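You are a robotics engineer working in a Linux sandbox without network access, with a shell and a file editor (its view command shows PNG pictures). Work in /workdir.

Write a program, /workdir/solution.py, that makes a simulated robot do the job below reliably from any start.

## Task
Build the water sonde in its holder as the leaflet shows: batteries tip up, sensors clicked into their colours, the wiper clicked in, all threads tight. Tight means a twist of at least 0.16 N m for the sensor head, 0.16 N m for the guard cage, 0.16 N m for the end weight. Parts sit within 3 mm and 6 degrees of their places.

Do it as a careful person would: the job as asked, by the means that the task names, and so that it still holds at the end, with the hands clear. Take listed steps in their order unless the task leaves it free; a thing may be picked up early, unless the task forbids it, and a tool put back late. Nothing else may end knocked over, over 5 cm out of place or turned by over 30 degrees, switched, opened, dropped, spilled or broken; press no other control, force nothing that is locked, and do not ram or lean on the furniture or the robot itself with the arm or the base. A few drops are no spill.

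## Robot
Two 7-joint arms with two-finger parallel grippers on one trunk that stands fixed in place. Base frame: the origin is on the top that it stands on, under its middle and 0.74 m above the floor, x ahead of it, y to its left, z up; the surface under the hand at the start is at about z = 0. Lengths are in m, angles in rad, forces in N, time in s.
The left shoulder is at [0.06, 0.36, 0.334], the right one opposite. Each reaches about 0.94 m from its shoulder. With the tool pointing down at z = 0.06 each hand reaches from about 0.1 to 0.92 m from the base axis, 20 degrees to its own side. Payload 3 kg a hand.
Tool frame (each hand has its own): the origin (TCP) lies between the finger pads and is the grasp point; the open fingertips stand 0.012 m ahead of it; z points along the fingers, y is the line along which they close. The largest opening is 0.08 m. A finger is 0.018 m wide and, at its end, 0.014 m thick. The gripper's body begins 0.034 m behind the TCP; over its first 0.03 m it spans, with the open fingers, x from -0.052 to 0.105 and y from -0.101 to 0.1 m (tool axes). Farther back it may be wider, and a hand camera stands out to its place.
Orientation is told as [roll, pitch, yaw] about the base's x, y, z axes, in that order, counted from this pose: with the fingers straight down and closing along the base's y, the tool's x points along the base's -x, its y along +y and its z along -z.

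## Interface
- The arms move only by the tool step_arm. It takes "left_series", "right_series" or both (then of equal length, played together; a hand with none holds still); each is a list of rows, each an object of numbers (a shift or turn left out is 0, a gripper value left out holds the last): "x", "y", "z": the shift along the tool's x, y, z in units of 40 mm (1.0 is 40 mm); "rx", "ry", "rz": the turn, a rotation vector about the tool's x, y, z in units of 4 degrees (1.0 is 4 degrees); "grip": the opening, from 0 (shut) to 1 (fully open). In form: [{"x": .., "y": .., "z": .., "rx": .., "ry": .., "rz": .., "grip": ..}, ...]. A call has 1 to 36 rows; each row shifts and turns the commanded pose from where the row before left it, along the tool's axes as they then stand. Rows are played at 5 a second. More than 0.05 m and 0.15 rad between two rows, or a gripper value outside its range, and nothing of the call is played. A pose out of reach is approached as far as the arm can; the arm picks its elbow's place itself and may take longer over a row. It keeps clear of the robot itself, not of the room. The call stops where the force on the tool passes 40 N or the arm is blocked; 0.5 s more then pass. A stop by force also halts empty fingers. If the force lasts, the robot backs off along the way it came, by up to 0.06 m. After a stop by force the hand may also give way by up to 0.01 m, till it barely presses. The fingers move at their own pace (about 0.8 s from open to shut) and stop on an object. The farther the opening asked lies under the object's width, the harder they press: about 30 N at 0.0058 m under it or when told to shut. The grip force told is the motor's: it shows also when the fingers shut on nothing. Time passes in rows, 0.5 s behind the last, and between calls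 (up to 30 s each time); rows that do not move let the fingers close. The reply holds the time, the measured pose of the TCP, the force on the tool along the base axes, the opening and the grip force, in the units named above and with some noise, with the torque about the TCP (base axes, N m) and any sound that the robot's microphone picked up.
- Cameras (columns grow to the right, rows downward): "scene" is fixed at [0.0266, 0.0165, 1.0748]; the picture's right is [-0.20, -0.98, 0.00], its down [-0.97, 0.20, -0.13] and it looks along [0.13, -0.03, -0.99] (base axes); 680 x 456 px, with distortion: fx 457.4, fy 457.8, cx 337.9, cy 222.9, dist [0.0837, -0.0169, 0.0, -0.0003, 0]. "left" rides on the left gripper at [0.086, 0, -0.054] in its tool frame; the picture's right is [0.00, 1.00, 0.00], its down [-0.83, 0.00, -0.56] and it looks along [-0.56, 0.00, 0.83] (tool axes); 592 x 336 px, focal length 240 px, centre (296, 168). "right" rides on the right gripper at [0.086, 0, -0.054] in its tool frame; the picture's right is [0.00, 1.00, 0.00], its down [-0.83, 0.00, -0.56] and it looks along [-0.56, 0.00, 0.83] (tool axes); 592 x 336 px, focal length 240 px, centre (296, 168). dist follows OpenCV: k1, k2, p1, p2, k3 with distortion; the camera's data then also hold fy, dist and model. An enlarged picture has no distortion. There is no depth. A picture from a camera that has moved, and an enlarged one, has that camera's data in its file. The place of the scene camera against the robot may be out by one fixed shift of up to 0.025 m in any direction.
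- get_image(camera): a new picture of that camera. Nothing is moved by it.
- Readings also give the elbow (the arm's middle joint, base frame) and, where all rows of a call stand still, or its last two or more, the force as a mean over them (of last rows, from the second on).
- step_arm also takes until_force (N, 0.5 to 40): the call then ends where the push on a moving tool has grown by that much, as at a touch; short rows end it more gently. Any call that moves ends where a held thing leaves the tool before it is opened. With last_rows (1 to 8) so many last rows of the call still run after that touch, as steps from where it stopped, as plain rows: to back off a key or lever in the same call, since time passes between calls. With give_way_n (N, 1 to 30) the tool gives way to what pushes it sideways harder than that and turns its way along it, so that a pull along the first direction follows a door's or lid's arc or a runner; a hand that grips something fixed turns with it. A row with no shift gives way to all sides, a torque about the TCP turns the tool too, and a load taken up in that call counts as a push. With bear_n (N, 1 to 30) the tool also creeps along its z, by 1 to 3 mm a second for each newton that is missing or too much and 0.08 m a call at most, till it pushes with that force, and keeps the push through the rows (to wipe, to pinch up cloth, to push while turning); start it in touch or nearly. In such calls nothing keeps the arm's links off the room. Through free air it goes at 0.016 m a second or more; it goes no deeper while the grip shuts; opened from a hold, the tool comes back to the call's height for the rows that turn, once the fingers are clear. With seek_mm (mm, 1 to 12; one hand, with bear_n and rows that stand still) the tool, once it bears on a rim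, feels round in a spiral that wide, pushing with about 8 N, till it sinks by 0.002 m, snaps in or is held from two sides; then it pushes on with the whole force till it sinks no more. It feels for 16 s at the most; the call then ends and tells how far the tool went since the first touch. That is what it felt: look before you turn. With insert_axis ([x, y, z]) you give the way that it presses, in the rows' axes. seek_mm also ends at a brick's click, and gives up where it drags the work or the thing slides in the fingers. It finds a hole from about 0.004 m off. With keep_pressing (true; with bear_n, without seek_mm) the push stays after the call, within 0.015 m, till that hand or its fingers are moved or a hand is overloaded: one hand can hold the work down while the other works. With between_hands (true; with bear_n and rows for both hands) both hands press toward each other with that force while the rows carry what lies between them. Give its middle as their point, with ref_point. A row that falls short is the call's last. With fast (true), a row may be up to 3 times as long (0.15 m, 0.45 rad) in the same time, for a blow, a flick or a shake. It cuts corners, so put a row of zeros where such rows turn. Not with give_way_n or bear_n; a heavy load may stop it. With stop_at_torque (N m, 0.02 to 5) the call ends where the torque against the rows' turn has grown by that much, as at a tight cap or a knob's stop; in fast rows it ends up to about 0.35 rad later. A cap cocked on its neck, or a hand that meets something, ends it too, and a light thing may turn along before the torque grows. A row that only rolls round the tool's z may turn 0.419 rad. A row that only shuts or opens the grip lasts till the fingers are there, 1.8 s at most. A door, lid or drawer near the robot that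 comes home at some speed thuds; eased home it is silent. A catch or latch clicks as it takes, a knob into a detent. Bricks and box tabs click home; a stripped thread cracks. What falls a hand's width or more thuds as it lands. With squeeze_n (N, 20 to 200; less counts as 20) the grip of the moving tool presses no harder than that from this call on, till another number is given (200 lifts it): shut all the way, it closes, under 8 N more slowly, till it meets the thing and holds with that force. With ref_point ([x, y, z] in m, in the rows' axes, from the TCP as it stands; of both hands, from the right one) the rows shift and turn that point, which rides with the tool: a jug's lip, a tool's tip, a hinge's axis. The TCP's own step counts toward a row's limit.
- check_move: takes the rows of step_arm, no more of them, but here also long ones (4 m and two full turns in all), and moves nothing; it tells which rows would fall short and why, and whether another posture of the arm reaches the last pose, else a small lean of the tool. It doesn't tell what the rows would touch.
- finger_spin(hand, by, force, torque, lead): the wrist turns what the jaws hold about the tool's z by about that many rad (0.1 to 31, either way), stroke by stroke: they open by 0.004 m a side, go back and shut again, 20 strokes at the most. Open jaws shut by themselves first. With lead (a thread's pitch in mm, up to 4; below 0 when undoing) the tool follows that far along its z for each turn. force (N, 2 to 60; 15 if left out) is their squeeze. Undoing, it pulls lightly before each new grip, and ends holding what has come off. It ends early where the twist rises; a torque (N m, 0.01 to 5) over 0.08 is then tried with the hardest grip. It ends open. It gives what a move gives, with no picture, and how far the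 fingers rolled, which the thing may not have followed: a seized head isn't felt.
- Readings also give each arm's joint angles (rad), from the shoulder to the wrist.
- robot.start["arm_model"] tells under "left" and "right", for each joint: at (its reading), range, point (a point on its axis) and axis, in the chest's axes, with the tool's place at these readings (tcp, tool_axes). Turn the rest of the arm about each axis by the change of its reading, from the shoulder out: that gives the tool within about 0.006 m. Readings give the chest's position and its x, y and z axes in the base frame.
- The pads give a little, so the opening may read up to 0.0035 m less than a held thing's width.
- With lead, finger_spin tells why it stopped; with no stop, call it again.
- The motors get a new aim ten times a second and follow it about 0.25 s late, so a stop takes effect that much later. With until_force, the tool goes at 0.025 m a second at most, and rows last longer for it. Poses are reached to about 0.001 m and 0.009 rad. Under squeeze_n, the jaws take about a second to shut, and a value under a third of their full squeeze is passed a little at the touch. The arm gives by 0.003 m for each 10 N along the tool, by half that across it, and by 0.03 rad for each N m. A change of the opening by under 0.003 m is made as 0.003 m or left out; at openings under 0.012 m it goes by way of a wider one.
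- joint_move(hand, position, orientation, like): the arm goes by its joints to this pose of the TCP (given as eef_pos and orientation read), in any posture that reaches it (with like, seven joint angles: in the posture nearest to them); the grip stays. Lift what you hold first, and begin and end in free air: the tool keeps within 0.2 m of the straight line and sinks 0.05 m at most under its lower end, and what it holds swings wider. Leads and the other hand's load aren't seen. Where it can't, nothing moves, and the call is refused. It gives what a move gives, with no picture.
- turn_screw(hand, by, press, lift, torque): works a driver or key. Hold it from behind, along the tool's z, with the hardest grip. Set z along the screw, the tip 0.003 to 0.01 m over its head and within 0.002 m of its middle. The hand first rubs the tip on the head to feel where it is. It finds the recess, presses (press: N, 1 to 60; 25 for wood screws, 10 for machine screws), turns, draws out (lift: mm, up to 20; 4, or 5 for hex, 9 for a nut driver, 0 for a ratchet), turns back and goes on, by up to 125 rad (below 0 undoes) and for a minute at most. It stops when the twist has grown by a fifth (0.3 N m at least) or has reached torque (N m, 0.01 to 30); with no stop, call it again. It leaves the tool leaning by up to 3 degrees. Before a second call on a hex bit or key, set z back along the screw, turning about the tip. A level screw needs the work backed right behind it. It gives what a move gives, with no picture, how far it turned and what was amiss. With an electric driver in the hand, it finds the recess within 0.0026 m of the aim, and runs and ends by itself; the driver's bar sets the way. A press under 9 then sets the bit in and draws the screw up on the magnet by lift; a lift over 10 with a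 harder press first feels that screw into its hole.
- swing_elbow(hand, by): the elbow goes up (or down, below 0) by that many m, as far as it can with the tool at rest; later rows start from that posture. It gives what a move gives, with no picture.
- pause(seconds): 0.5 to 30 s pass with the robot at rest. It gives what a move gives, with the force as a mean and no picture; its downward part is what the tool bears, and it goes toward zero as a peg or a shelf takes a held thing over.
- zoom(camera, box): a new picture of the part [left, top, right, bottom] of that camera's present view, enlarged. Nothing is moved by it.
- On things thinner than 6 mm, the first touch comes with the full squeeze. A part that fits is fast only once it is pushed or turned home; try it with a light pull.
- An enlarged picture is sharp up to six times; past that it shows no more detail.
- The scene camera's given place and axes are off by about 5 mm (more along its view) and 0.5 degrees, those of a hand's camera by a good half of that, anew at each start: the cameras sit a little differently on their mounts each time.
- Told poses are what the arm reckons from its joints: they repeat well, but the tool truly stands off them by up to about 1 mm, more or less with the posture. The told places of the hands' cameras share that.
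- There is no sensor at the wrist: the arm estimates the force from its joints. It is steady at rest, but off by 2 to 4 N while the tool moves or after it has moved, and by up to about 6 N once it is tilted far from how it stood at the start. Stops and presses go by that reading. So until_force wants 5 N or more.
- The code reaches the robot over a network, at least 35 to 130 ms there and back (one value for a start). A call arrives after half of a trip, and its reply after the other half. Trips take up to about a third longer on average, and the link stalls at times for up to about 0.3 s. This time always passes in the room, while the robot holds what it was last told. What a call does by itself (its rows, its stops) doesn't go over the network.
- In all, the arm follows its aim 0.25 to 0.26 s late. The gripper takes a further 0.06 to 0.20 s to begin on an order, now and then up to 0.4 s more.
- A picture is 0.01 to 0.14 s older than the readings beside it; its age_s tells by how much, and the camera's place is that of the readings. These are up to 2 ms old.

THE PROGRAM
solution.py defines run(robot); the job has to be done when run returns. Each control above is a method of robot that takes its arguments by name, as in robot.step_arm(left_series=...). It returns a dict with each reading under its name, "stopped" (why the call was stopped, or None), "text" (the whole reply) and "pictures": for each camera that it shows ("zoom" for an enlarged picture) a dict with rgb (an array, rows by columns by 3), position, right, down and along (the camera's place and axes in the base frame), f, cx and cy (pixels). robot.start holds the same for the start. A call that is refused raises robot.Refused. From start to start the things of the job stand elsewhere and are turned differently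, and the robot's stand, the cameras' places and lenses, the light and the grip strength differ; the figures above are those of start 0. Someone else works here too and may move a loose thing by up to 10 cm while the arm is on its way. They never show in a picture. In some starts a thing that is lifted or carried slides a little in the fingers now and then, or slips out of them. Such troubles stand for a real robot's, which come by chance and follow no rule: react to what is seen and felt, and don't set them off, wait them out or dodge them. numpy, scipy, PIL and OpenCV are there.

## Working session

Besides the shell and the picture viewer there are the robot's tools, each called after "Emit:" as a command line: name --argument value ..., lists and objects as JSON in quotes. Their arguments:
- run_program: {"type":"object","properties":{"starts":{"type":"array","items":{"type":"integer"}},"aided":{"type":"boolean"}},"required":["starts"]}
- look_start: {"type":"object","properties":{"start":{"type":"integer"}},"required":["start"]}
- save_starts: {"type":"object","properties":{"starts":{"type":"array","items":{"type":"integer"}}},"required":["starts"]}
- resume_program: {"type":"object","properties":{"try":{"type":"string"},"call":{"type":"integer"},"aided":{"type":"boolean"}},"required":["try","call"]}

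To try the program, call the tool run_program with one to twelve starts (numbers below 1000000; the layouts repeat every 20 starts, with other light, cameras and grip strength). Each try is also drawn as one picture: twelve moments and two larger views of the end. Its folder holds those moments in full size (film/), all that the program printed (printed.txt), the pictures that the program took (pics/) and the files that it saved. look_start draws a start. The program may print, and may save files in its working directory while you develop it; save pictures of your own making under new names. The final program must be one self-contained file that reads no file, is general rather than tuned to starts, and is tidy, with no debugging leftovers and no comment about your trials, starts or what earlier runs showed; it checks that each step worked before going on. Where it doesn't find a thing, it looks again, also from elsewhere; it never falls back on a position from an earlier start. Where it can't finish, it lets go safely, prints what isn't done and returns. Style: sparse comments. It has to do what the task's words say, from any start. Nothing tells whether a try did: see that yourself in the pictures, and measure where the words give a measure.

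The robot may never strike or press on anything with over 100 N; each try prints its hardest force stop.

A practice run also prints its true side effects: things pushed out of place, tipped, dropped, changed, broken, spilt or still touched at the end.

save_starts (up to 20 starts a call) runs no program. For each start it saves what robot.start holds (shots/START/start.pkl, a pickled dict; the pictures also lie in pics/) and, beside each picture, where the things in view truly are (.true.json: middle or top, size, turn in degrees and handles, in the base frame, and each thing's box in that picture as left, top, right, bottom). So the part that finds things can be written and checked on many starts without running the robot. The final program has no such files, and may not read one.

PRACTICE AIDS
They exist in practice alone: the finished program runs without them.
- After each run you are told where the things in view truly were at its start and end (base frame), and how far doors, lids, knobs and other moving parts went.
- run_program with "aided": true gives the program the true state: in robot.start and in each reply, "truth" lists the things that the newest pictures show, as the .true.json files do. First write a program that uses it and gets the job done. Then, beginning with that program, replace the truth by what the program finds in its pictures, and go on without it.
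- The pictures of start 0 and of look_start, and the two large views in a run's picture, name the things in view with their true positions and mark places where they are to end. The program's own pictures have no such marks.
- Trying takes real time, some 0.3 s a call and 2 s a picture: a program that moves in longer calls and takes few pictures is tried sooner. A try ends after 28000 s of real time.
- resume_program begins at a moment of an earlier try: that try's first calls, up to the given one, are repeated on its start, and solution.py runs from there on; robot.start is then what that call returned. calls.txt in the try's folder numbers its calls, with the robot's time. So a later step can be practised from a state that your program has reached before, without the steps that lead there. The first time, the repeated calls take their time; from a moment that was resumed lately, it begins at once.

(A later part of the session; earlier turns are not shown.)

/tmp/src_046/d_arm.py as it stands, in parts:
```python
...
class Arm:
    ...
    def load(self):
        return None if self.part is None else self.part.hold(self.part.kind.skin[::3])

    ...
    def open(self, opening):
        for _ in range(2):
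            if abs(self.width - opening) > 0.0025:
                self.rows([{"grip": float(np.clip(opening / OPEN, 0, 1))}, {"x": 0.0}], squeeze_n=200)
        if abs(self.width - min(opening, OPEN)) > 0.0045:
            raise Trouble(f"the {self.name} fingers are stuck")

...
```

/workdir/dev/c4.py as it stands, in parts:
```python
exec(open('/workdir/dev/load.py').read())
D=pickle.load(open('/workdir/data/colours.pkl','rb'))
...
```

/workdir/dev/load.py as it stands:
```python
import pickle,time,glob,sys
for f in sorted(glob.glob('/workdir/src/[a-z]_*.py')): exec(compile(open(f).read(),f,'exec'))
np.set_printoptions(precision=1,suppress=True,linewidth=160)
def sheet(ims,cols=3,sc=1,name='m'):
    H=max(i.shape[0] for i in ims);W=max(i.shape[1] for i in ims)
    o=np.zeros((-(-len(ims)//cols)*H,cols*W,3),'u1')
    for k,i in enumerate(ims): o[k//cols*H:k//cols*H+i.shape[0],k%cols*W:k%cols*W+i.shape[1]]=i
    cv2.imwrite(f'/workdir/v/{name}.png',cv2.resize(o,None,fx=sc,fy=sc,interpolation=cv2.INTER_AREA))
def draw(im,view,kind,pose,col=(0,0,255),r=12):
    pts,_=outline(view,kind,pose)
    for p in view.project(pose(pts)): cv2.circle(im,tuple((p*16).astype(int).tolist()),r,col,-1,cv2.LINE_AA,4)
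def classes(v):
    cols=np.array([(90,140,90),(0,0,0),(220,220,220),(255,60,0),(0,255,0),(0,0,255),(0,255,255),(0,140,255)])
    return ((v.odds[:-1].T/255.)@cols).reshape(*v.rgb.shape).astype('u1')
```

```bash
cd /workdir && wc -l src/*.py && cat src/h_job.py
```

```text
    96 src/a_base.py
   151 src/b_shapes.py
   304 src/c_vision.py
   420 src/d_arm.py
   252 src/e_world.py
   140 src/f_bench.py
   281 src/g_plan.py
   450 src/h_job.py
  2094 total


# ---------------------------------------------------------------- the job

TOUCH, PRESS = 8, 28         # N
TWIST = 0.4                  # N m, with room for the error of its reading
PITCH, TURNS = 0.002, 3      # of all three threads
PLAY = 0.0018                # how far from its seat's height a part may be felt
# Where a part's foot tries for its hole: mm along the tool's x and y, and degrees of turn.
PROBES = [(0, 0, 0), (0, 0, 0), (2, 0, 0), (-2, 0, 0), (0, 1.5, 0), (0, -1.5, 0)]
FAR_PROBES = PROBES + [(x, 0, 0) for x in (0, 4.5, -4.5)]
SQUARE_PROBES = PROBES[:2] + [(0, 0, yaw) for yaw in (2, -2, 4, -4)] + PROBES[2:]


def fit_held(views, kind, tool, grasped, wariness=1.0):
    """How a part sits between the fingers. That it has slid far since it was grasped is believed only on clear signs."""
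    before, slack, rolls = tool @ grasped, [0.8 if kind.slim else 1.5, 0.3, 2.5, 0.4, 2, 0], (0,)
    if not by_top(grasped):
        slack, rolls = [2.5, 1, 2, 3 * (kind.period > 0), 3, 1], (0, 0.19, -0.19) if kind is WIPER else (0,)
    elif kind is WIPER:
        slack = [0, 0, 2.5, 0, 0, 0]     # its rod mirrors the mat, so a lean does not show from above
    fits = []
    for roll, slide, tilt in itertools.product(rolls, (0, 0.004, 0.008), (0, 0.08, -0.08, 0.16, -0.16) if slack[4] else (0,)):
        guess = (before @ upright(0 * Z, roll)).moved(-slide * Z).turned(turn(tool.r[:, 1] * tilt), tool.p)
        pose, share, _ = fit_edges(views, kind, guess, slack, frame=tool)
        doubt = 6 * abs(pose.p[2] - before.p[2]) + 0.35 * angle(pose.axis, before.axis)
        if slide or tilt:
            doubt += (0.16 if kind.slim else 0.1) + (share < 0.55)
        fits.append((share - wariness * doubt, pose))
    return tool.inverse() @ max(fits, key=lambda fit: fit[0])[1]


def read_rings(view, pose):
    """The sensor head's pose with the turn that its coloured rings show."""
    rings = [(hole + circle(16) * 6.5 + Z * RINGS) * MM for hole in SENSOR_HOLES]
    fits = []
    for turned in (pose @ upright(0 * Z, yaw) for yaw in np.arange(90) * np.pi / 45):
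        fits.append((np.mean([view.odds[LOOKS[colour]][view.cells(turned(ring))] for colour, ring in zip(SENSOR_COLOURS, rings)]), turned))
    score, pose = max(fits, key=lambda fit: fit[0])
    if score < 0.3 * 255:
        raise Trouble("the colours of the sensor head are not clear")
    return pose


class Job(Planner):
    def find_holder(self, rounds):
        self.survey([self.world.leaflet, self.world.holder], rounds)
        if self.world.leaflet.pose is None or self.world.holder.pose is None:
            raise Trouble("the holder and the leaflet were not both found")
        for arm in self.arms:
            self.park(self.other(arm))
            self.calibrate(arm)

    def prepare(self):
        for arm in self.arms:
            arm.go(arm.pose.moved(Z * max(0.42 - arm.pose.p[2], 0.01)), 0.04)
        try:
            self.find_holder(1)
        except Trouble as trouble:
            print(f"Trying again: {trouble}.")
            self.find_holder(3)
        self.survey([thing for thing in self.world.things if thing is not self.world.holder])

    def approach(self, way):
        """Brings an arm to the start of a way."""
        arm = way.arm
        if self.other(arm).part is None:
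            self.park(self.other(arm))
        self.travel(arm, way.q)
        arm.way = way
        if arm.part is None:
            arm.open(way.opening)
        return arm

    @staticmethod
    def leave(arm):
        """Takes the hand back out the way it came in."""
        out = unit(arm.way.start.p - arm.way.end.p)
        if (left := (arm.way.start.p - arm.pose.p) @ out) > 0.002:
            arm.move(arm.aim.moved(out * left), 0.012)
        arm.way = None

    def look(self, arm, points, but=()):
        view = arm.look(points)
        view.screens += [(t.kind.bodies, t.pose) for t in self.world.placed(but) if norm(t.middle - points.mean(0)) < 0.2]
        return view

    # ---- picking up

    def locate(self, arm, part):
        """Measures a loose part under the hand."""
        view = self.look(arm, np.vstack([part.skin[::9] + NEARBY * side for side in circle(4)]), [part])
        if (pose := self.world.measure(view, part)) is None:
            arm.dead_ends.append((arm.q, 0.12))
            part.lose(upset=part.lost_at is not None)
            raise Trouble(f"the {part.name} is not where it was")
        part.pose = pose

    def seize(self, arm, part, way):
        """Goes in to a grasp and shuts the fingers on the part."""
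        arm.go(way.end.moved(unit(way.start.p - way.end.p) * norm(arm.way.start.p - arm.way.end.p)))
        arm.way, start = way, arm.q
        arm.move(way.end, 0.005, until_force=TOUCH)
        if norm(arm.pose.p - way.end.p) > 0.003:
            arm.dead_ends.append((start, 0.12))
            raise Trouble(f"something is in the way to the {part.name}")
        arm.close()
        only_moved = not (by_top(way.hold) or takings(part.kind, way.hold))
        if not -0.004 < arm.width - held_width(part.kind, way.hold) < (0.012 if only_moved else 0.002):
            if part.hold is None:
                part.lose(upset=True)
            raise Trouble(f"the fingers missed the {part.name}")

    def fetch(self, part, any_hold=False):
        """Picks the part up. Returns the arm."""
        for _ in range(3):
            way, style = self.plan_pick(part, any_hold)
            arm = self.approach(way)
            if part.seat is None:
                self.locate(arm, part)
            near = [new for new in grasps(part.kind, part.pose, *style) if norm(new.end.p - way.end.p) < 0.012
                    and norm(rotvec(new.end.r.T @ way.end.r)) < 0.14 and new.hold.axis @ way.hold.axis > 0.9]
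            near.sort(key=lambda new: norm(new.hold.p - way.hold.p) + norm(new.start.p - new.end.p - way.start.p + way.end.p))
            obstacles = self.obstacles(arm, but=[part], margin=part.margin)
            if near and obstacles.follow(arm.q[None], [near[0].poses], near[0].opening)[1][0] > 0:
                self.seize(arm, part, near[0])
                arm.part, part.hold, part.seat, part.misfit = part, near[0].hold, None, False
                part.pose = arm.pose @ part.hold
                self.leave(arm)
                return arm
        raise HemmedIn(f"no grasp of the {part.name} stays free")

    def put_down(self, way):
        arm = self.approach(way)
        arm.move(way.end.moved(-0.004 * Z), 0.003, until_force=TOUCH - 2)
        part = arm.disown()
        part.upset |= part.pose.axis[2] > 0.7 and not self.world.usual(part.kind, part.pose)
        arm.open(way.opening)
        self.leave(arm)

    def set_aside(self, part):
        try:
            self.put_down(self.plan_detour(self.fetch(part, True), part))
        except Trouble:
            self.withdraw()
            self.empty_hands()

    def make_room(self, crowded):
        """Moves parts away from the holder while that is still easier than it will be."""
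        for part, later in list(crowded.items()):
            if part in self.world.loose() and self.pick_cost(part, True) + 1 < later:
                del crowded[part]
                self.set_aside(part)

    def clear_round(self, part):
        """Moves the part's nearest neighbour away. Returns whether there was one to move."""
        for other in sorted(self.world.loose(), key=lambda other: norm(other.middle - part.middle)):
            if other is not part and norm(other.middle - part.middle) < 0.14 and self.pick_cost(other, True) < np.inf:
                self.set_aside(other)
                return True
        return False

    def ready(self, part):
        """Gets the part into a hand in such a way that it can go in. Returns the way in."""
        for _ in range(4):
            if part.hold is None:
                self.fetch(part)
            arm = next(arm for arm in self.arms if arm.part is part)
            if way := self.plan_entry(arm, part, part.hold):
                return way
            if takings(part.kind, part.hold):
                self.hand_over(arm, part)
            else:
                self.put_down(self.plan_detour(arm, part))
        raise Trouble(f"the {part.name} cannot be brought to its place")

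    def hand_over(self, giver, part):
        q, way = self.plan_handover(giver, part)
        self.park(way.arm)
        self.travel(giver, q)
        taker = self.approach(way)
        skin = giver.pose(giver.load)
        views = [taker.look(skin), giver.look(skin)]
        for view, arm in zip(views, (giver, taker)):
            view.screens.append((hand_solids(arm.width), arm.pose))
        before = giver.pose @ part.hold
        part.hold = fit_held(views, part.kind, giver.pose, part.hold)
        change = giver.pose @ part.hold @ before.inverse()
        self.seize(taker, part, replace(way, start=change @ way.start, end=change @ way.end))
        giver.disown()
        taker.part, part.hold = part, way.hold
        giver.way = Way(giver.aim.moved(-0.06 * giver.aim.axis), giver.aim, giver.width + 0.014)
        giver.open(giver.way.opening)
        self.leave(giver)
        taker.way = None
        self.park(giver)

    # ---- putting in

    def gauge(self, arm, part, grasped, stuck=False):
        """Measures the held part and what it goes onto in one picture."""
        carrier = part.carrier
        view = self.look(arm, np.vstack([arm.pose(arm.load), carrier.skin[::3]]), [carrier])
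        view.screens.append((carrier.kind.bodies, carrier.pose))
        part.hold = fit_held([view], part.kind, arm.pose, grasped, 0.35 if part.kind.slim and stuck != part.upset else 1.0)
        view.screens[-1] = (part.kind.bodies, arm.pose @ part.hold)
        pose, share, _ = fit_edges([view], carrier.kind, carrier.pose, [1.5, 1.5, 0, 0, 0, 2 * (carrier.kind.period > 0)])
        if share > 0.3:
            self.world.shift(carrier, pose)

    def lower(self, arm, part, way):
        """Feels for the seat with the held part. Returns whether it went in."""
        carrier, threaded = part.carrier, part.joint == "thread"
        mouth = carrier.kind.length - way.seat.p[2]
        early = (way.end @ way.hold).p[2] - (carrier.pose @ way.seat).p[2]
        entered = PITCH * TURNS + 0.003 if threaded else mouth - 0.004

        def tool(height, outward=0.0, yaw=0.0):
            place = way.seat.moved(Z * height + outward * unit(way.seat.p * [1, 1, 0])) @ upright(0 * Z, np.radians(yaw))
            return carrier.pose @ place @ part.hold.inverse()

        def height():
            return carrier.pose.local(arm.pose(part.hold.p))[2] - way.seat.p[2]

        self.gauge(arm, part, way.hold)
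        arm.go(tool(height(), 0.003))
        if arm.move(tool(mouth + 0.005, 0.003), 0.005, until_force=TOUCH)["stopped"] and height() > mouth + 0.012:
            return False
        for tries, (x, y, yaw) in enumerate(PROBES if threaded else FAR_PROBES if part.kind.slim else SQUARE_PROBES):
            if x == y == yaw == 0:
                self.gauge(arm, part, way.hold, tries > 1)
            aside = arm.pose.r @ [x, y, 0] * MM
            over = tool(max(height(), mouth + 0.004), yaw=yaw).moved(aside)
            arm.move(over)
            arm.settle(over)
            arm.move(tool(early - 0.002, yaw=yaw).moved(aside), 0.0025, until_force=TOUCH)
            if height() < entered:
                return True
            arm.move(arm.aim.moved(Z * 0.005))
        return False

    def insert(self, part, way):
        """Lowers the held part into its seat and lets go of it."""
        arm = self.approach(way)
        if not self.lower(arm, part, way):
            part.hold = way.hold
            raise Trouble(f"the {part.name} does not go in")
        arm.disown().seat, part.turned = way.seat, False
        arm.open(way.opening)
        self.leave(arm)

    def touch_top(self, part):
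        """Feels for a seated part's top with the fingertips and presses it home. Returns how much too high it stays."""
        way = self.plan_touch(part)
        arm = self.approach(way)
        felt = arm.move(way.end.moved(-0.007 * Z), 0.0015, until_force=TOUCH)["stopped"]
        high = arm.pose.p[2] - way.end.p[2]
        if felt and (part.joint == "click" and high < 0.007 or part.joint == "push" and high > PLAY):
            arm.move(Pose(np.append(arm.aim.p[:2], way.end.p[2] - 0.012), arm.aim.r), 0.0012, until_force=PRESS)
            high = arm.pose.p[2] - way.end.p[2]
        self.leave(arm)
        if not felt:
            part.lose(upset=True)
            raise Trouble(f"the {part.name} is not in its seat")
        part.pose = (part.carrier.pose @ part.seat).moved(Z * high * (high > PLAY))
        return high

    def strokes(self, part, total, squeeze, **options):
        """Turns a part on its thread in long strokes. Returns the arm, open round it, and its room to roll either way."""
        sense, left, stops = np.sign(total), abs(total), 0
        way, sweep = self.plan_strokes(part, sense)
        arm = self.approach(way)
        arm.move(way.end, 0.005, until_force=TOUCH)
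        if norm(arm.pose.p - way.end.p) > 0.003:
            part.lose(upset=True)
            raise Trouble(f"the {part.name} sits askew")
        first, part.turned = arm.q[6], True
        while left > 0.1 and stops < 3:
            arm.roll(-sense * abs(arm.q[6] - first))
            arm.settle(Pose(way.end.p, arm.aim.r))
            arm.close(squeeze)
            if arm.width < part.kind.width(0, part.kind.length) - 0.01:
                part.lose(upset=True)
                raise Trouble(f"the {part.name} is not on its thread")
            arm.move(arm.aim.moved(-0.0015 * sense * Z))
            stops += bool(arm.roll(sense * min(left, sweep), **options)["stopped"])
            left -= max(abs(arm.q[6] - first), 0.1)
            arm.open(way.opening)
        arm.roll(sense * (sweep / 2 - abs(arm.q[6] - first)))
        arm.settle(Pose(way.end.p, arm.aim.r))
        return arm, sweep / 2

    def screw(self, part):
        """Runs a part down its thread, then tightens it till it withstands the full twist."""
        if part.kind is CAGE and not part.turned and self.touch_top(part) < PITCH * TURNS / 2:
            part.pose, part.misfit = part.pose @ Pose(Z * CAGE.length, DOWN), True
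            raise Trouble("the guard cage has its plain end down")
        arm, room = self.strokes(part, 2 * np.pi * TURNS - 1.2, 20, stop_at_torque=TWIST)
        middle, stops = arm.aim, 0
        for _ in range(int(12 / min(room, 1.0))):
            reply = arm.spin(min(room, 1.0), force=30, torque=TWIST, lead=PITCH / MM)
            stops = stops + 1 if "torque asked" in (reply["stopped"] or "") else 0
            if stops > 2 or stops and reply["fingers rolled"] < 0.15:
                self.leave(arm)
                return
            arm.move(middle)
        part.misfit = True
        raise Trouble(f"the {part.name} does not get tight")

    def unscrew(self, part):
        self.leave(self.strokes(part, -2 * np.pi * TURNS - 1.5, 40)[0])
        part.turned = False
        self.touch_top(part)

    def look_at(self, part, pose):
        """A close view of a place in the sonde where the part would have this pose."""
        arm, top = min(self.arms, key=self.parked), pose(Z * part.kind.length)
        self.park(self.other(arm))
        if not self.visit(arm, [viewpoint(top, yaw, top[2] + 0.09) for yaw in YAWS[::3]]):
            raise Trouble(f"the {part.name} cannot be looked at")
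        return self.look(arm, np.vstack([pose(part.kind.skin) + 0.005 * side for side in circle(4)]), [part])

    def inspect_head(self):
        head = self.world.head
        view = self.look_at(head, head.pose)
        head.pose = fit_edges([view], HEAD, read_rings(view, head.pose), [1.5, 1.5, 0, 0, 0, 4])[0]
        head.seat = head.carrier.pose.inverse() @ head.pose

    def align_wiper(self):
        """Turns the wiper in its hole till its crossbar runs from the red sensor to the green one."""
        wiper, head = self.world.wiper, self.world.head
        for _ in range(3):
            view = self.look_at(wiper, wiper.pose)
            fits = [fit_edges([view], WIPER, wiper.pose @ upright(0 * Z, yaw), [1.5, 1.5, 1.5, 0, 0, 5]) for yaw in YAWS[:12]]
            pose, share, _ = max(fits, key=lambda fit: fit[1])
            off = (head.pose.yaw - pose.yaw + np.pi / 2) % np.pi - np.pi / 2
            if share < 0.3 or abs(off) < 0.045:
                return
            wiper.pose = Pose(wiper.pose.p, pose.r)
            way = self.plan_pick(wiper, True)[0]
            arm = self.approach(way)
            arm.move(way.end, 0.005, until_force=TOUCH)
            arm.close()
            arm.move(arm.aim.turned(turn(Z * off), wiper.pose.p), stop_at_torque=TWIST / 2)
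            arm.open(way.opening)
            self.leave(arm)

    def find_on_thread(self, part):
        """Looks whether a threaded part that was lost at the sonde rests on top of it. If askew, it is to be lifted off."""
        seat = Pose(part.seats[0] * MM)
        home = part.carrier.pose @ seat.moved(Z * PITCH * TURNS)
        if part.joint == "thread" and part.lost_at is not None and norm((part.lost_at - home.p)[:2]) < 0.03:
            view = self.look_at(part, home)
            fits = [fit_edges([view], part.kind, home.moved(shift), [4, 4, 4, 6, 6, 0], reach=4) for shift in [0 * Z, *circle(6) * 0.006]]
            pose, share, _ = max(fits, key=lambda fit: fit[1])
            if share > 0.5:
                part.pose, part.seat = pose, seat
                part.misfit = norm((pose.p - home.p)[:2]) > 0.002 or angle(pose.axis, Z) > 0.06
                part.turned &= not part.misfit

    def fit(self, part):
        """Takes a part from where it is to its place, and checks it there."""
        if part.misfit and part.turned:
            self.unscrew(part)
        if part.seat is None or part.misfit:
            self.insert(part, self.ready(part))
        if part.joint == "thread":
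            self.screw(part)
        if part.kind is WIPER:
            self.align_wiper()
        if (high := self.touch_top(part)) > PLAY:
            part.misfit = True
            raise Trouble(f"the {part.name} stands {high / MM:.0f} mm too high")
        if part.kind is HEAD:
            self.inspect_head()
        part.built = True

    def build(self, part):
        """Fits one part, starting again from wherever a mishap leaves it."""
        searches = tries_in_hand = 0
        for _ in range(10):
            try:
                if part.pose is None:
                    self.find_on_thread(part)
                if part.pose is None:
                    searches += 1
                    self.search(part, searches)
                return self.fit(part)
            except Trouble as trouble:
                print(f"Trying again: {trouble}.")
                self.withdraw()
                if isinstance(trouble, Slipped):
                    self.world.expect_in_seat(part)
                if isinstance(trouble, HemmedIn):
                    part.margin = LEAST_MARGIN
                    if not self.clear_round(part) and part.seat is None:
                        part.lose()
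                tries_in_hand = (tries_in_hand + 1) * (part.hold is not None)
                if tries_in_hand > (1 if part.kind.slim and part.kind is not WIPER else 0):
                    self.empty_hands()
        raise Trouble(f"the {part.name} could not be fitted")

    def assemble(self):
        crowded = self.crowded()
        for part in [part for part, later in crowded.items() if later == np.inf]:
            for _ in range(2):
                if part in self.world.loose() and self.pick_cost(part, True) == np.inf:
                    self.clear_round(part)
        for step in self.world.steps:
            while left := [part for part in step if not part.built]:
                handy = (part for part in left if len(left) == 1 or part.pose is None or self.pick_cost(part) < DETOUR)
                part = next(handy, left[0])
                crowded.pop(part, None)
                self.make_room(crowded)
                self.build(part)

    def withdraw(self):
        for arm in sorted(self.arms, key=lambda arm: arm.part is not None):
            for _ in range(2):
                with suppress(Trouble):
                    if arm.way is not None and arm.part is None:
                        arm.open(max(arm.way.opening, arm.width))
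                    if arm.way is not None:
                        self.leave(arm)

    def empty_hands(self):
        for arm in self.arms:
            if arm.part is not None:
                with suppress(Trouble):
                    for way in self.rests(arm, arm.part)[:1]:
                        self.put_down(way)
        self.withdraw()

    def finish(self):
        self.empty_hands()
        for arm in self.arms:
            with suppress(Trouble):
                self.park(arm)


def run(robot):
    job = Job(robot)
    try:
        job.prepare()
        job.assemble()
    except Trouble as trouble:
        print(f"Stopped: {trouble}.")
    job.finish()
    missing = [part.name for part in job.world.parts if not part.built]
    print("Not done: " + ", ".join(missing) + "." if missing else "The sonde is built.")
```

```bash
cd /workdir && cat src/e_world.py && sed -n 465,565p runs/046_start516/calls.txt | cut -c1-200
```

```text
# ---------------------------------------------------------------- the things on the table

TABLE_MIDDLE, TABLE_HALF = np.array([0.42, 0.0]), np.array([0.41, 0.68])
FOUND, SURE = 0.5, 0.62
NEARBY = 0.025


@dataclass(eq=False)
class Thing:
    name: str
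    kind: Kind
    carrier: object = None   # the thing that it is built onto
    seats: tuple = ()        # its possible places in the carrier's frame, in mm
    joint: str = "push"      # or "click" or "thread"
    pose: Pose = None        # None while it is not found
    hold: Pose = None        # its pose in the tool's frame while a hand has it
    seat: Pose = None        # the seat that it was put in
    margin: float = MARGIN   # for the hand that picks it up
    lost_at: np.ndarray = None
    upset: bool = False      # it may have fallen over
    misfit: bool = False     # it is in its seat, but has to come out again
    turned: bool = False     # its thread has been worked on since it was put in
    built: bool = False

    def lose(self, upset=False):
        self.lost_at, self.upset = self.middle, self.upset or upset
        self.pose, self.seat, self.misfit = None, None, False

    @property
    def offsets(self):
        """How far from its axis the TCP may hold it, so that the fingers miss its neighbours in the sonde."""
        return (0.003, -0.003) if norm(self.seats[0][:2]) > 0 else (0.0,)

    @property
    def middle(self):
        return self.pose(self.kind.middle)

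    @property
    def skin(self):
        return self.pose(self.kind.skin)


def spins(kind, period):
    count = max(1, int(np.ceil(period * kind.size / (2 * kind.step))))
    return [turn(Z * period * k / count) for k in range(count)]


def standing(kind, floor=0.0, end=1):
    r = np.eye(3) if end > 0 else turn(X * np.pi)
    return [Pose(Z * (floor + (end < 0) * kind.length), spin @ r) for spin in spins(kind, kind.period)]


def lying(kind, floor=0.0):
    if not kind.lying:
        return []
    low, high = np.array(kind.lying) * MM
    r = turn(X * np.arccos((high - low) / kind.length))
    return [Pose(Z * (floor + low), spin @ r) for spin in spins(kind, 2 * np.pi)]


def cued(view, kind, places, height):
    """The places round which the kind's cue colour shows."""
    cue = np.uint8(view.odds[LOOKS[kind.cue]].reshape(view.hidden.shape) > 128) & (1 - view.hidden)
    apart = cv2.distanceTransform(1 - cv2.morphologyEx(cue, cv2.MORPH_OPEN, np.ones((3, 3), np.uint8)), cv2.DIST_L2, 3)
    spots = places * [1, 1, 0] + Z * height
    depth = view.eye.local(spots)[:, 2]
    return places[(apart.ravel()[view.cells(spots)[:, 0]] * depth / view.f < 0.7 * kind.size) & (depth > 0.03)
                  & (abs(view.project(spots) - view.size / 2) < view.size / 2).all(1)]


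def find_leaflet(views):
    """The leaflet's face, by the line that it draws on the mat with its foot and its flanks."""
    front = np.outer(np.linspace(-0.2, 0.2, 20), Y)
    flanks = np.array([[0, y, z] for y in (-0.21, 0.21) for z in np.linspace(0.01, 0.1, 8)]) @ LEAFLET_LEAN.T
    rim, outward = np.vstack([front, flanks]), np.vstack([np.tile(-X, (20, 1)), np.sign(flanks) * Y * 2])
    mats = [np.where(view.hidden.ravel(), np.nan, view.odds[LOOKS["mat"]] / np.float32(255)) for view in views]
    pose, score = upright(np.append(TABLE_MIDDLE, 0)), 0.0
    for reach, step, yaws in ((0.55, 0.014, np.arange(-0.36, 0.37, 0.06)), (0.024, 0.004, np.arange(-0.06, 0.061, 0.015))):
        places, fits = grid_round(pose.p, reach, step), []
        for r in (turn(Z * yaw) @ pose.r for yaw in yaws):
            steps = [mat[view.cells(places, (rim + step * outward) @ r.T)] - mat[view.cells(places, (rim - step * outward) @ r.T)]
                     for view, mat in zip(views, mats)]
            scores = np.nan_to_num(np.fmax.reduce(steps)).mean(1)
            fits.append((scores.max(), Pose(places[scores.argmax()], r)))
        score, pose = max(fits, key=lambda fit: fit[0])
    return score, Pose(pose.p, pose.r @ LEAFLET_LEAN)


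class World:
    """What is known of the table."""

    def __init__(self):
        self.leaflet, self.holder = Thing("leaflet", LEAFLET), Thing("holder", HOLDER)
        self.blocks, self.capsule_home = [Thing("block", BLOCKS[1]) for _ in range(2)], None
        self.housing = Thing("battery housing", HOUSING, self.holder, [8 * Z])
        self.capsule = Thing("drying capsule", CAPSULE, self.housing, [40 * Z])
        self.batteries = [Thing("battery", BATTERY, self.housing, CELL_HOLES + 40 * Z) for _ in CELL_HOLES]
        self.head = Thing("sensor head", HEAD, self.housing, [62.4 * Z], "thread")
        self.sensors = [Thing(colour + " sensor", kind, self.head, [hole + 46.9 * Z], "click")
                        for colour, kind, hole in zip(SENSOR_COLOURS, SENSORS, SENSOR_HOLES)]
        self.wiper = Thing("wiper", WIPER, self.head, [46.9 * Z], "click")
        self.cage = Thing("guard cage", CAGE, self.head, [46.6 * Z], "thread")
        self.weight = Thing("end weight", WEIGHT, self.cage, [90.8 * Z], "thread")
        self.steps = [[self.housing], [self.capsule], self.batteries, [self.head], self.sensors, [self.wiper], [self.cage], [self.weight]]
        self.parts = sum(self.steps, [])
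        self.things = [self.leaflet, self.holder, *self.blocks, self.head, self.housing, self.cage, self.weight,
                       self.capsule, *self.sensors, *self.batteries, self.wiper]

    def placed(self, but=()):
        return [t for t in self.things if t.pose is not None and t.hold is None and t not in but]

    def sonde(self):
        return [self.holder] + [part for part in self.parts if part.seat is not None]

    def loose(self):
        """The parts that rest on the bare table."""
        return [part for part in self.placed(self.sonde()) if part in self.parts and not self.block_under(part.middle)]

    def free_seats(self, part):
        taken = [other.seat.p for other in self.sonde() if other.kind is part.kind and other is not part]
        return [seat * MM for seat in part.seats if all(norm(seat * MM - p) > MM for p in taken)]

    def expect_in_seat(self, part):
        """A part that was lost right over a seat is taken to be in it, which is felt for next."""
        for point in self.free_seats(part):
            if part.pose is None and norm((part.carrier.pose(point) - part.lost_at)[:2]) < 0.008:
                part.seat, part.turned = Pose(point), False
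                part.pose = part.carrier.pose @ Pose([*point[:2], part.carrier.kind.length])

    def shift(self, thing, pose):
        """Corrects a thing's pose, and those of all that is built onto it."""
        change, thing.pose = pose @ thing.pose.inverse(), pose
        for part in self.sonde():
            if part.carrier is thing:
                self.shift(part, change @ part.pose)

    @contextmanager
    def at_turn_of(self, part):
        """Within this, things stand as they will when it is the part's turn."""
        earlier = [(other, other.pose) for other in self.parts[:self.parts.index(part)] if other.seat is None]
        for other, _ in earlier:
            other.seat = Pose(self.free_seats(other)[0])
            other.pose = other.carrier.pose @ other.seat
        try:
            yield
        finally:
            for other, pose in earlier:
                other.seat, other.pose = None, pose

    def block_under(self, point):
        return next((b for b in self.blocks if b.pose is not None and self.covers(b, point[None])[0]), None)

    @staticmethod
    def covers(support, places):
        return (abs(support.pose.local(places))[:, :2] < support.kind.bodies[0].half[:2]).all(1)

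    def hide(self, view, things):
        for thing in things:
            if thing not in self.blocks:
                view.hide(thing.skin[::2], 0.002)

    def find(self, view, thing, middle, reach, anyhow=True):
        """Fits (score, pose) of a thing within reach of a point, the best first: resting as it usually does, or anyhow."""
        kind = thing.kind
        places = grid_round(middle * [1, 1, 0], reach, kind.step)
        places = places[(abs(places[:, :2] - TABLE_MIDDLE) < TABLE_HALF).all(1)]
        rests = []
        for block in (b for b in self.blocks if b.pose is not None and b is not thing):
            over, top = self.covers(block, places), block.kind.length
            if kind is CAPSULE or kind in SENSORS and block.kind is not BLOCKS[0]:
                rests.append((standing(kind, HOLE_FLOOR), places[over], top))
            if kind.lying and kind.size < 0.06:
                rests.append((lying(kind, top), places[over], top))
            places = places[~over]
        rests += [(standing(kind, 0.0, end), places, -1) for end in kind.stands] + [(lying(kind), places, -1)]
        alike = reach > 0.05 and kind in (WIPER, CAGE, WEIGHT)
        bare = view.without([b.skin for b in self.blocks if b.pose is not None]) if alike else view
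        fits = [(0.0, None)]
        for poses, places, cut in rests:
            if poses and len(places) and (anyhow or self.usual(kind, poses[0])):
                seen = bare if cut < 0 else view
                places = cued(seen, kind, places, poses[0](kind.middle)[2]) if reach > NEARBY else places
                fits += search(seen, kind, poses, places, kind.step, cut) if len(places) else []
        return sorted(fits, key=lambda fit: -fit[0])

    @staticmethod
    def usual(kind, pose):
        if kind in (WIPER, CAGE):
            return abs(pose.axis[2]) < 0.5 and pose.p[2] < (kind.lying[0] + 1) * MM
        return pose.axis[2] > 0.5 and (pose.p[2] > HOLE_FLOOR / 2) == (kind is CAPSULE or kind in SENSORS)

    def best(self, views, thing, middle=None, reach=0.7, anyhow=True):
        """The best fit (score, pose) in any of the views. The usual rests come first unless the thing was upset."""
        if thing is self.leaflet:
            return find_leaflet(views)
        for every in [True] if thing.upset else [False, True][:1 + anyhow]:
            score, pose = max((self.find(view, thing, view.eye.p if middle is None else middle, reach, every)[0] for view in views),
                              key=lambda fit: fit[0])
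            if score > SURE:
                break
        return score, pose

    def measure(self, view, part):
        """The pose of a loose part near its last place in a close view, or None unless both colours and edges show it."""
        kind, found, fits = part.kind, self.find(view, part, part.middle, NEARBY), [(0.0, 0.0, None)]
        for score, guess in (fit for fit in found[:6] if fit[0] > max(FOUND, found[0][0] - 0.2)):
            lean = 4 * (part.upset and guess.axis[2] > 0.7 and guess.p[2] > HOLE_FLOOR / 2)
            slack = [2, 2, 0, lean, lean, 5 * (kind.period > 0 or abs(guess.axis[2]) < 0.7)]
            trust = 0.5 * score + 0.1 * (self.usual(kind, guess) and not part.upset)
            for yaw, reach in itertools.product(np.arange(0, 90, 15) if kind is HOUSING else [0], (3, 6)):
                pose, share, _ = fit_edges([view], kind, guess @ upright(0 * Z, np.radians(yaw)), slack, reach=reach)
                fits.append((share + trust, share, pose))
        _, share, pose = max(fits, key=lambda fit: fit[0])
        return pose if share > (0.3 if kind is WIPER else 0.45) else None

    def spot(self, views, things):
        """Looks over whole views for these things. Returns those that are missing or in doubt."""
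        for thing in things:
            thing.pose = None
        views, doubtful = [view.without([]) for view in views], []
        for view in views:
            self.hide(view, self.placed())
        for anyhow, least in ((False, SURE), (True, FOUND)):
            for thing in (t for t in self.things if t in things and t.pose is None):
                score, pose = self.best(views, thing, anyhow=anyhow)
                if anyhow and (score < SURE or not thing.upset):
                    doubtful.append(thing)
                if score > least:
                    thing.pose = pose
                    for view in views:
                        self.hide(view, [thing])
                    self.tell_blocks_apart()
        return doubtful

    def tell_blocks_apart(self):
        """The lower block is the one that the capsule was first seen in."""
        if self.capsule_home is None and self.capsule.pose is not None and self.block_under(self.capsule.middle):
            self.capsule_home = self.capsule.middle
        for block in self.blocks:
            if self.capsule_home is not None and block.pose is not None:
                block.kind = BLOCKS[norm(block.pose.p - self.capsule_home) > 0.17]

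    def points(self, but=()):
        """Points on all that stands on the table, on the shelf room behind the leaflet and on the wall."""
        if self.leaflet.pose is None:
            return Box((400, -600, 0), (900, 600, 280), "any").skin(0.03)
        foot = upright(self.leaflet.pose.p, self.leaflet.pose.yaw)
        back = foot(Pose([0.193, 0, 0], LEAFLET_LEAN.T)(LEAFLET.skin[::4]))
        behind = skin_of([Box((130, -700, 0), (240, 700, 140), "any"), Box((240, -900, 0), (240, 900, 900), "any")], 0.03)
        return np.vstack([back, behind + X * foot.p[0]] + [thing.skin for thing in self.placed(but)])
465 765.0 s step_arm
466 766.6 s step_arm
467 767.3 s step_arm
468 768.1 s step_arm
469 768.9 s step_arm
470 769.6 s step_arm
471 770.5 s step_arm
472 772.0 s step_arm
473 772.8 s step_arm
474 773.7 s step_arm
475 774.5 s step_arm
476 775.3 s step_arm
477 776.0 s step_arm
478 777.7 s step_arm
479 778.5 s step_arm
480 778.5 s zoom
481 779.4 s step_arm
482 780.2 s step_arm
483 780.9 s step_arm
484 782.6 s step_arm
485 783.3 s step_arm
486 784.1 s step_arm
487 785.7 s step_arm
488 786.5 s step_arm
489 787.3 s step_arm
490 788.0 s step_arm
491 789.7 s step_arm
492 790.4 s step_arm
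493 792.4 s step_arm
494 796.0 s joint_move
495 797.1 s pause
496 804.6 s step_arm
497 806.7 s step_arm
498 808.9 s step_arm
499 809.8 s joint_move
500 810.9 s pause
501 812.0 s step_arm
502 812.1 s zoom
503 813.9 s joint_move
504 815.0 s pause
505 815.0 s zoom
506 818.1 s joint_move
507 819.2 s pause
508 819.2 s zoom
509 823.5 s joint_move
510 824.6 s pause
511 827.0 s joint_move
512 829.3 s joint_move
513 830.4 s pause
514 830.4 s zoom
515 830.5 s zoom
516 830.6 s zoom
517 830.6 s zoom
518 833.4 s joint_move
519 836.2 s joint_move
520 837.2 s pause
521 838.9 s joint_move
522 841.5 s joint_move
523 842.6 s pause
524 842.6 s zoom
525 842.7 s zoom
526 842.8 s zoom
527 842.8 s zoom
528 852.9 s joint_move
529 854.9 s joint_move
530 856.1 s pause
531 859.4 s joint_move
532 862.6 s joint_move
533 863.7 s pause
534 863.8 s zoom
535 863.8 s zoom
536 863.9 s zoom
537 864.0 s zoom
538 866.8 s joint_move
539 869.3 s joint_move
540 870.4 s pause
541 873.0 s joint_move
542 875.4 s joint_move
543 876.5 s pause
544 876.5 s zoom
545 876.6 s zoom
546 876.7 s zoom
547 876.7 s zoom
548 895.1 s joint_move
549 898.3 s joint_move
550 899.3 s pause
551 901.5 s joint_move
552 902.6 s pause
553 902.6 s zoom
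554 902.7 s zoom
555 902.8 s zoom
556 902.8 s zoom
557 905.1 s joint_move
558 906.1 s pause
559 909.1 s joint_move
560 910.1 s pause
561 910.2 s zoom
562 910.2 s zoom
563 910.3 s zoom
564 910.4 s zoom
565 936.5 s joint_move
```

```bash
cd /workdir && cat > /tmp/v1.py <<'E'
exec(open('dev/load.py').read())
ims=[]
for n in (469,483,484,497,500,504,530,553,556):
    im=cv2.imread(f'runs/046_start516/pics/{n:03d}_zoom.png')
    s=520/max(im.shape[:2]); im=cv2.resize(im,None,fx=s,fy=s,interpolation=cv2.INTER_AREA)
    cv2.putText(im,str(n),(5,20),0,0.7,(0,0,255),2)
    ims.append(im)
sheet(ims,3)
E
python3 /tmp/v1.py && echo ok
```

```text
ok
```

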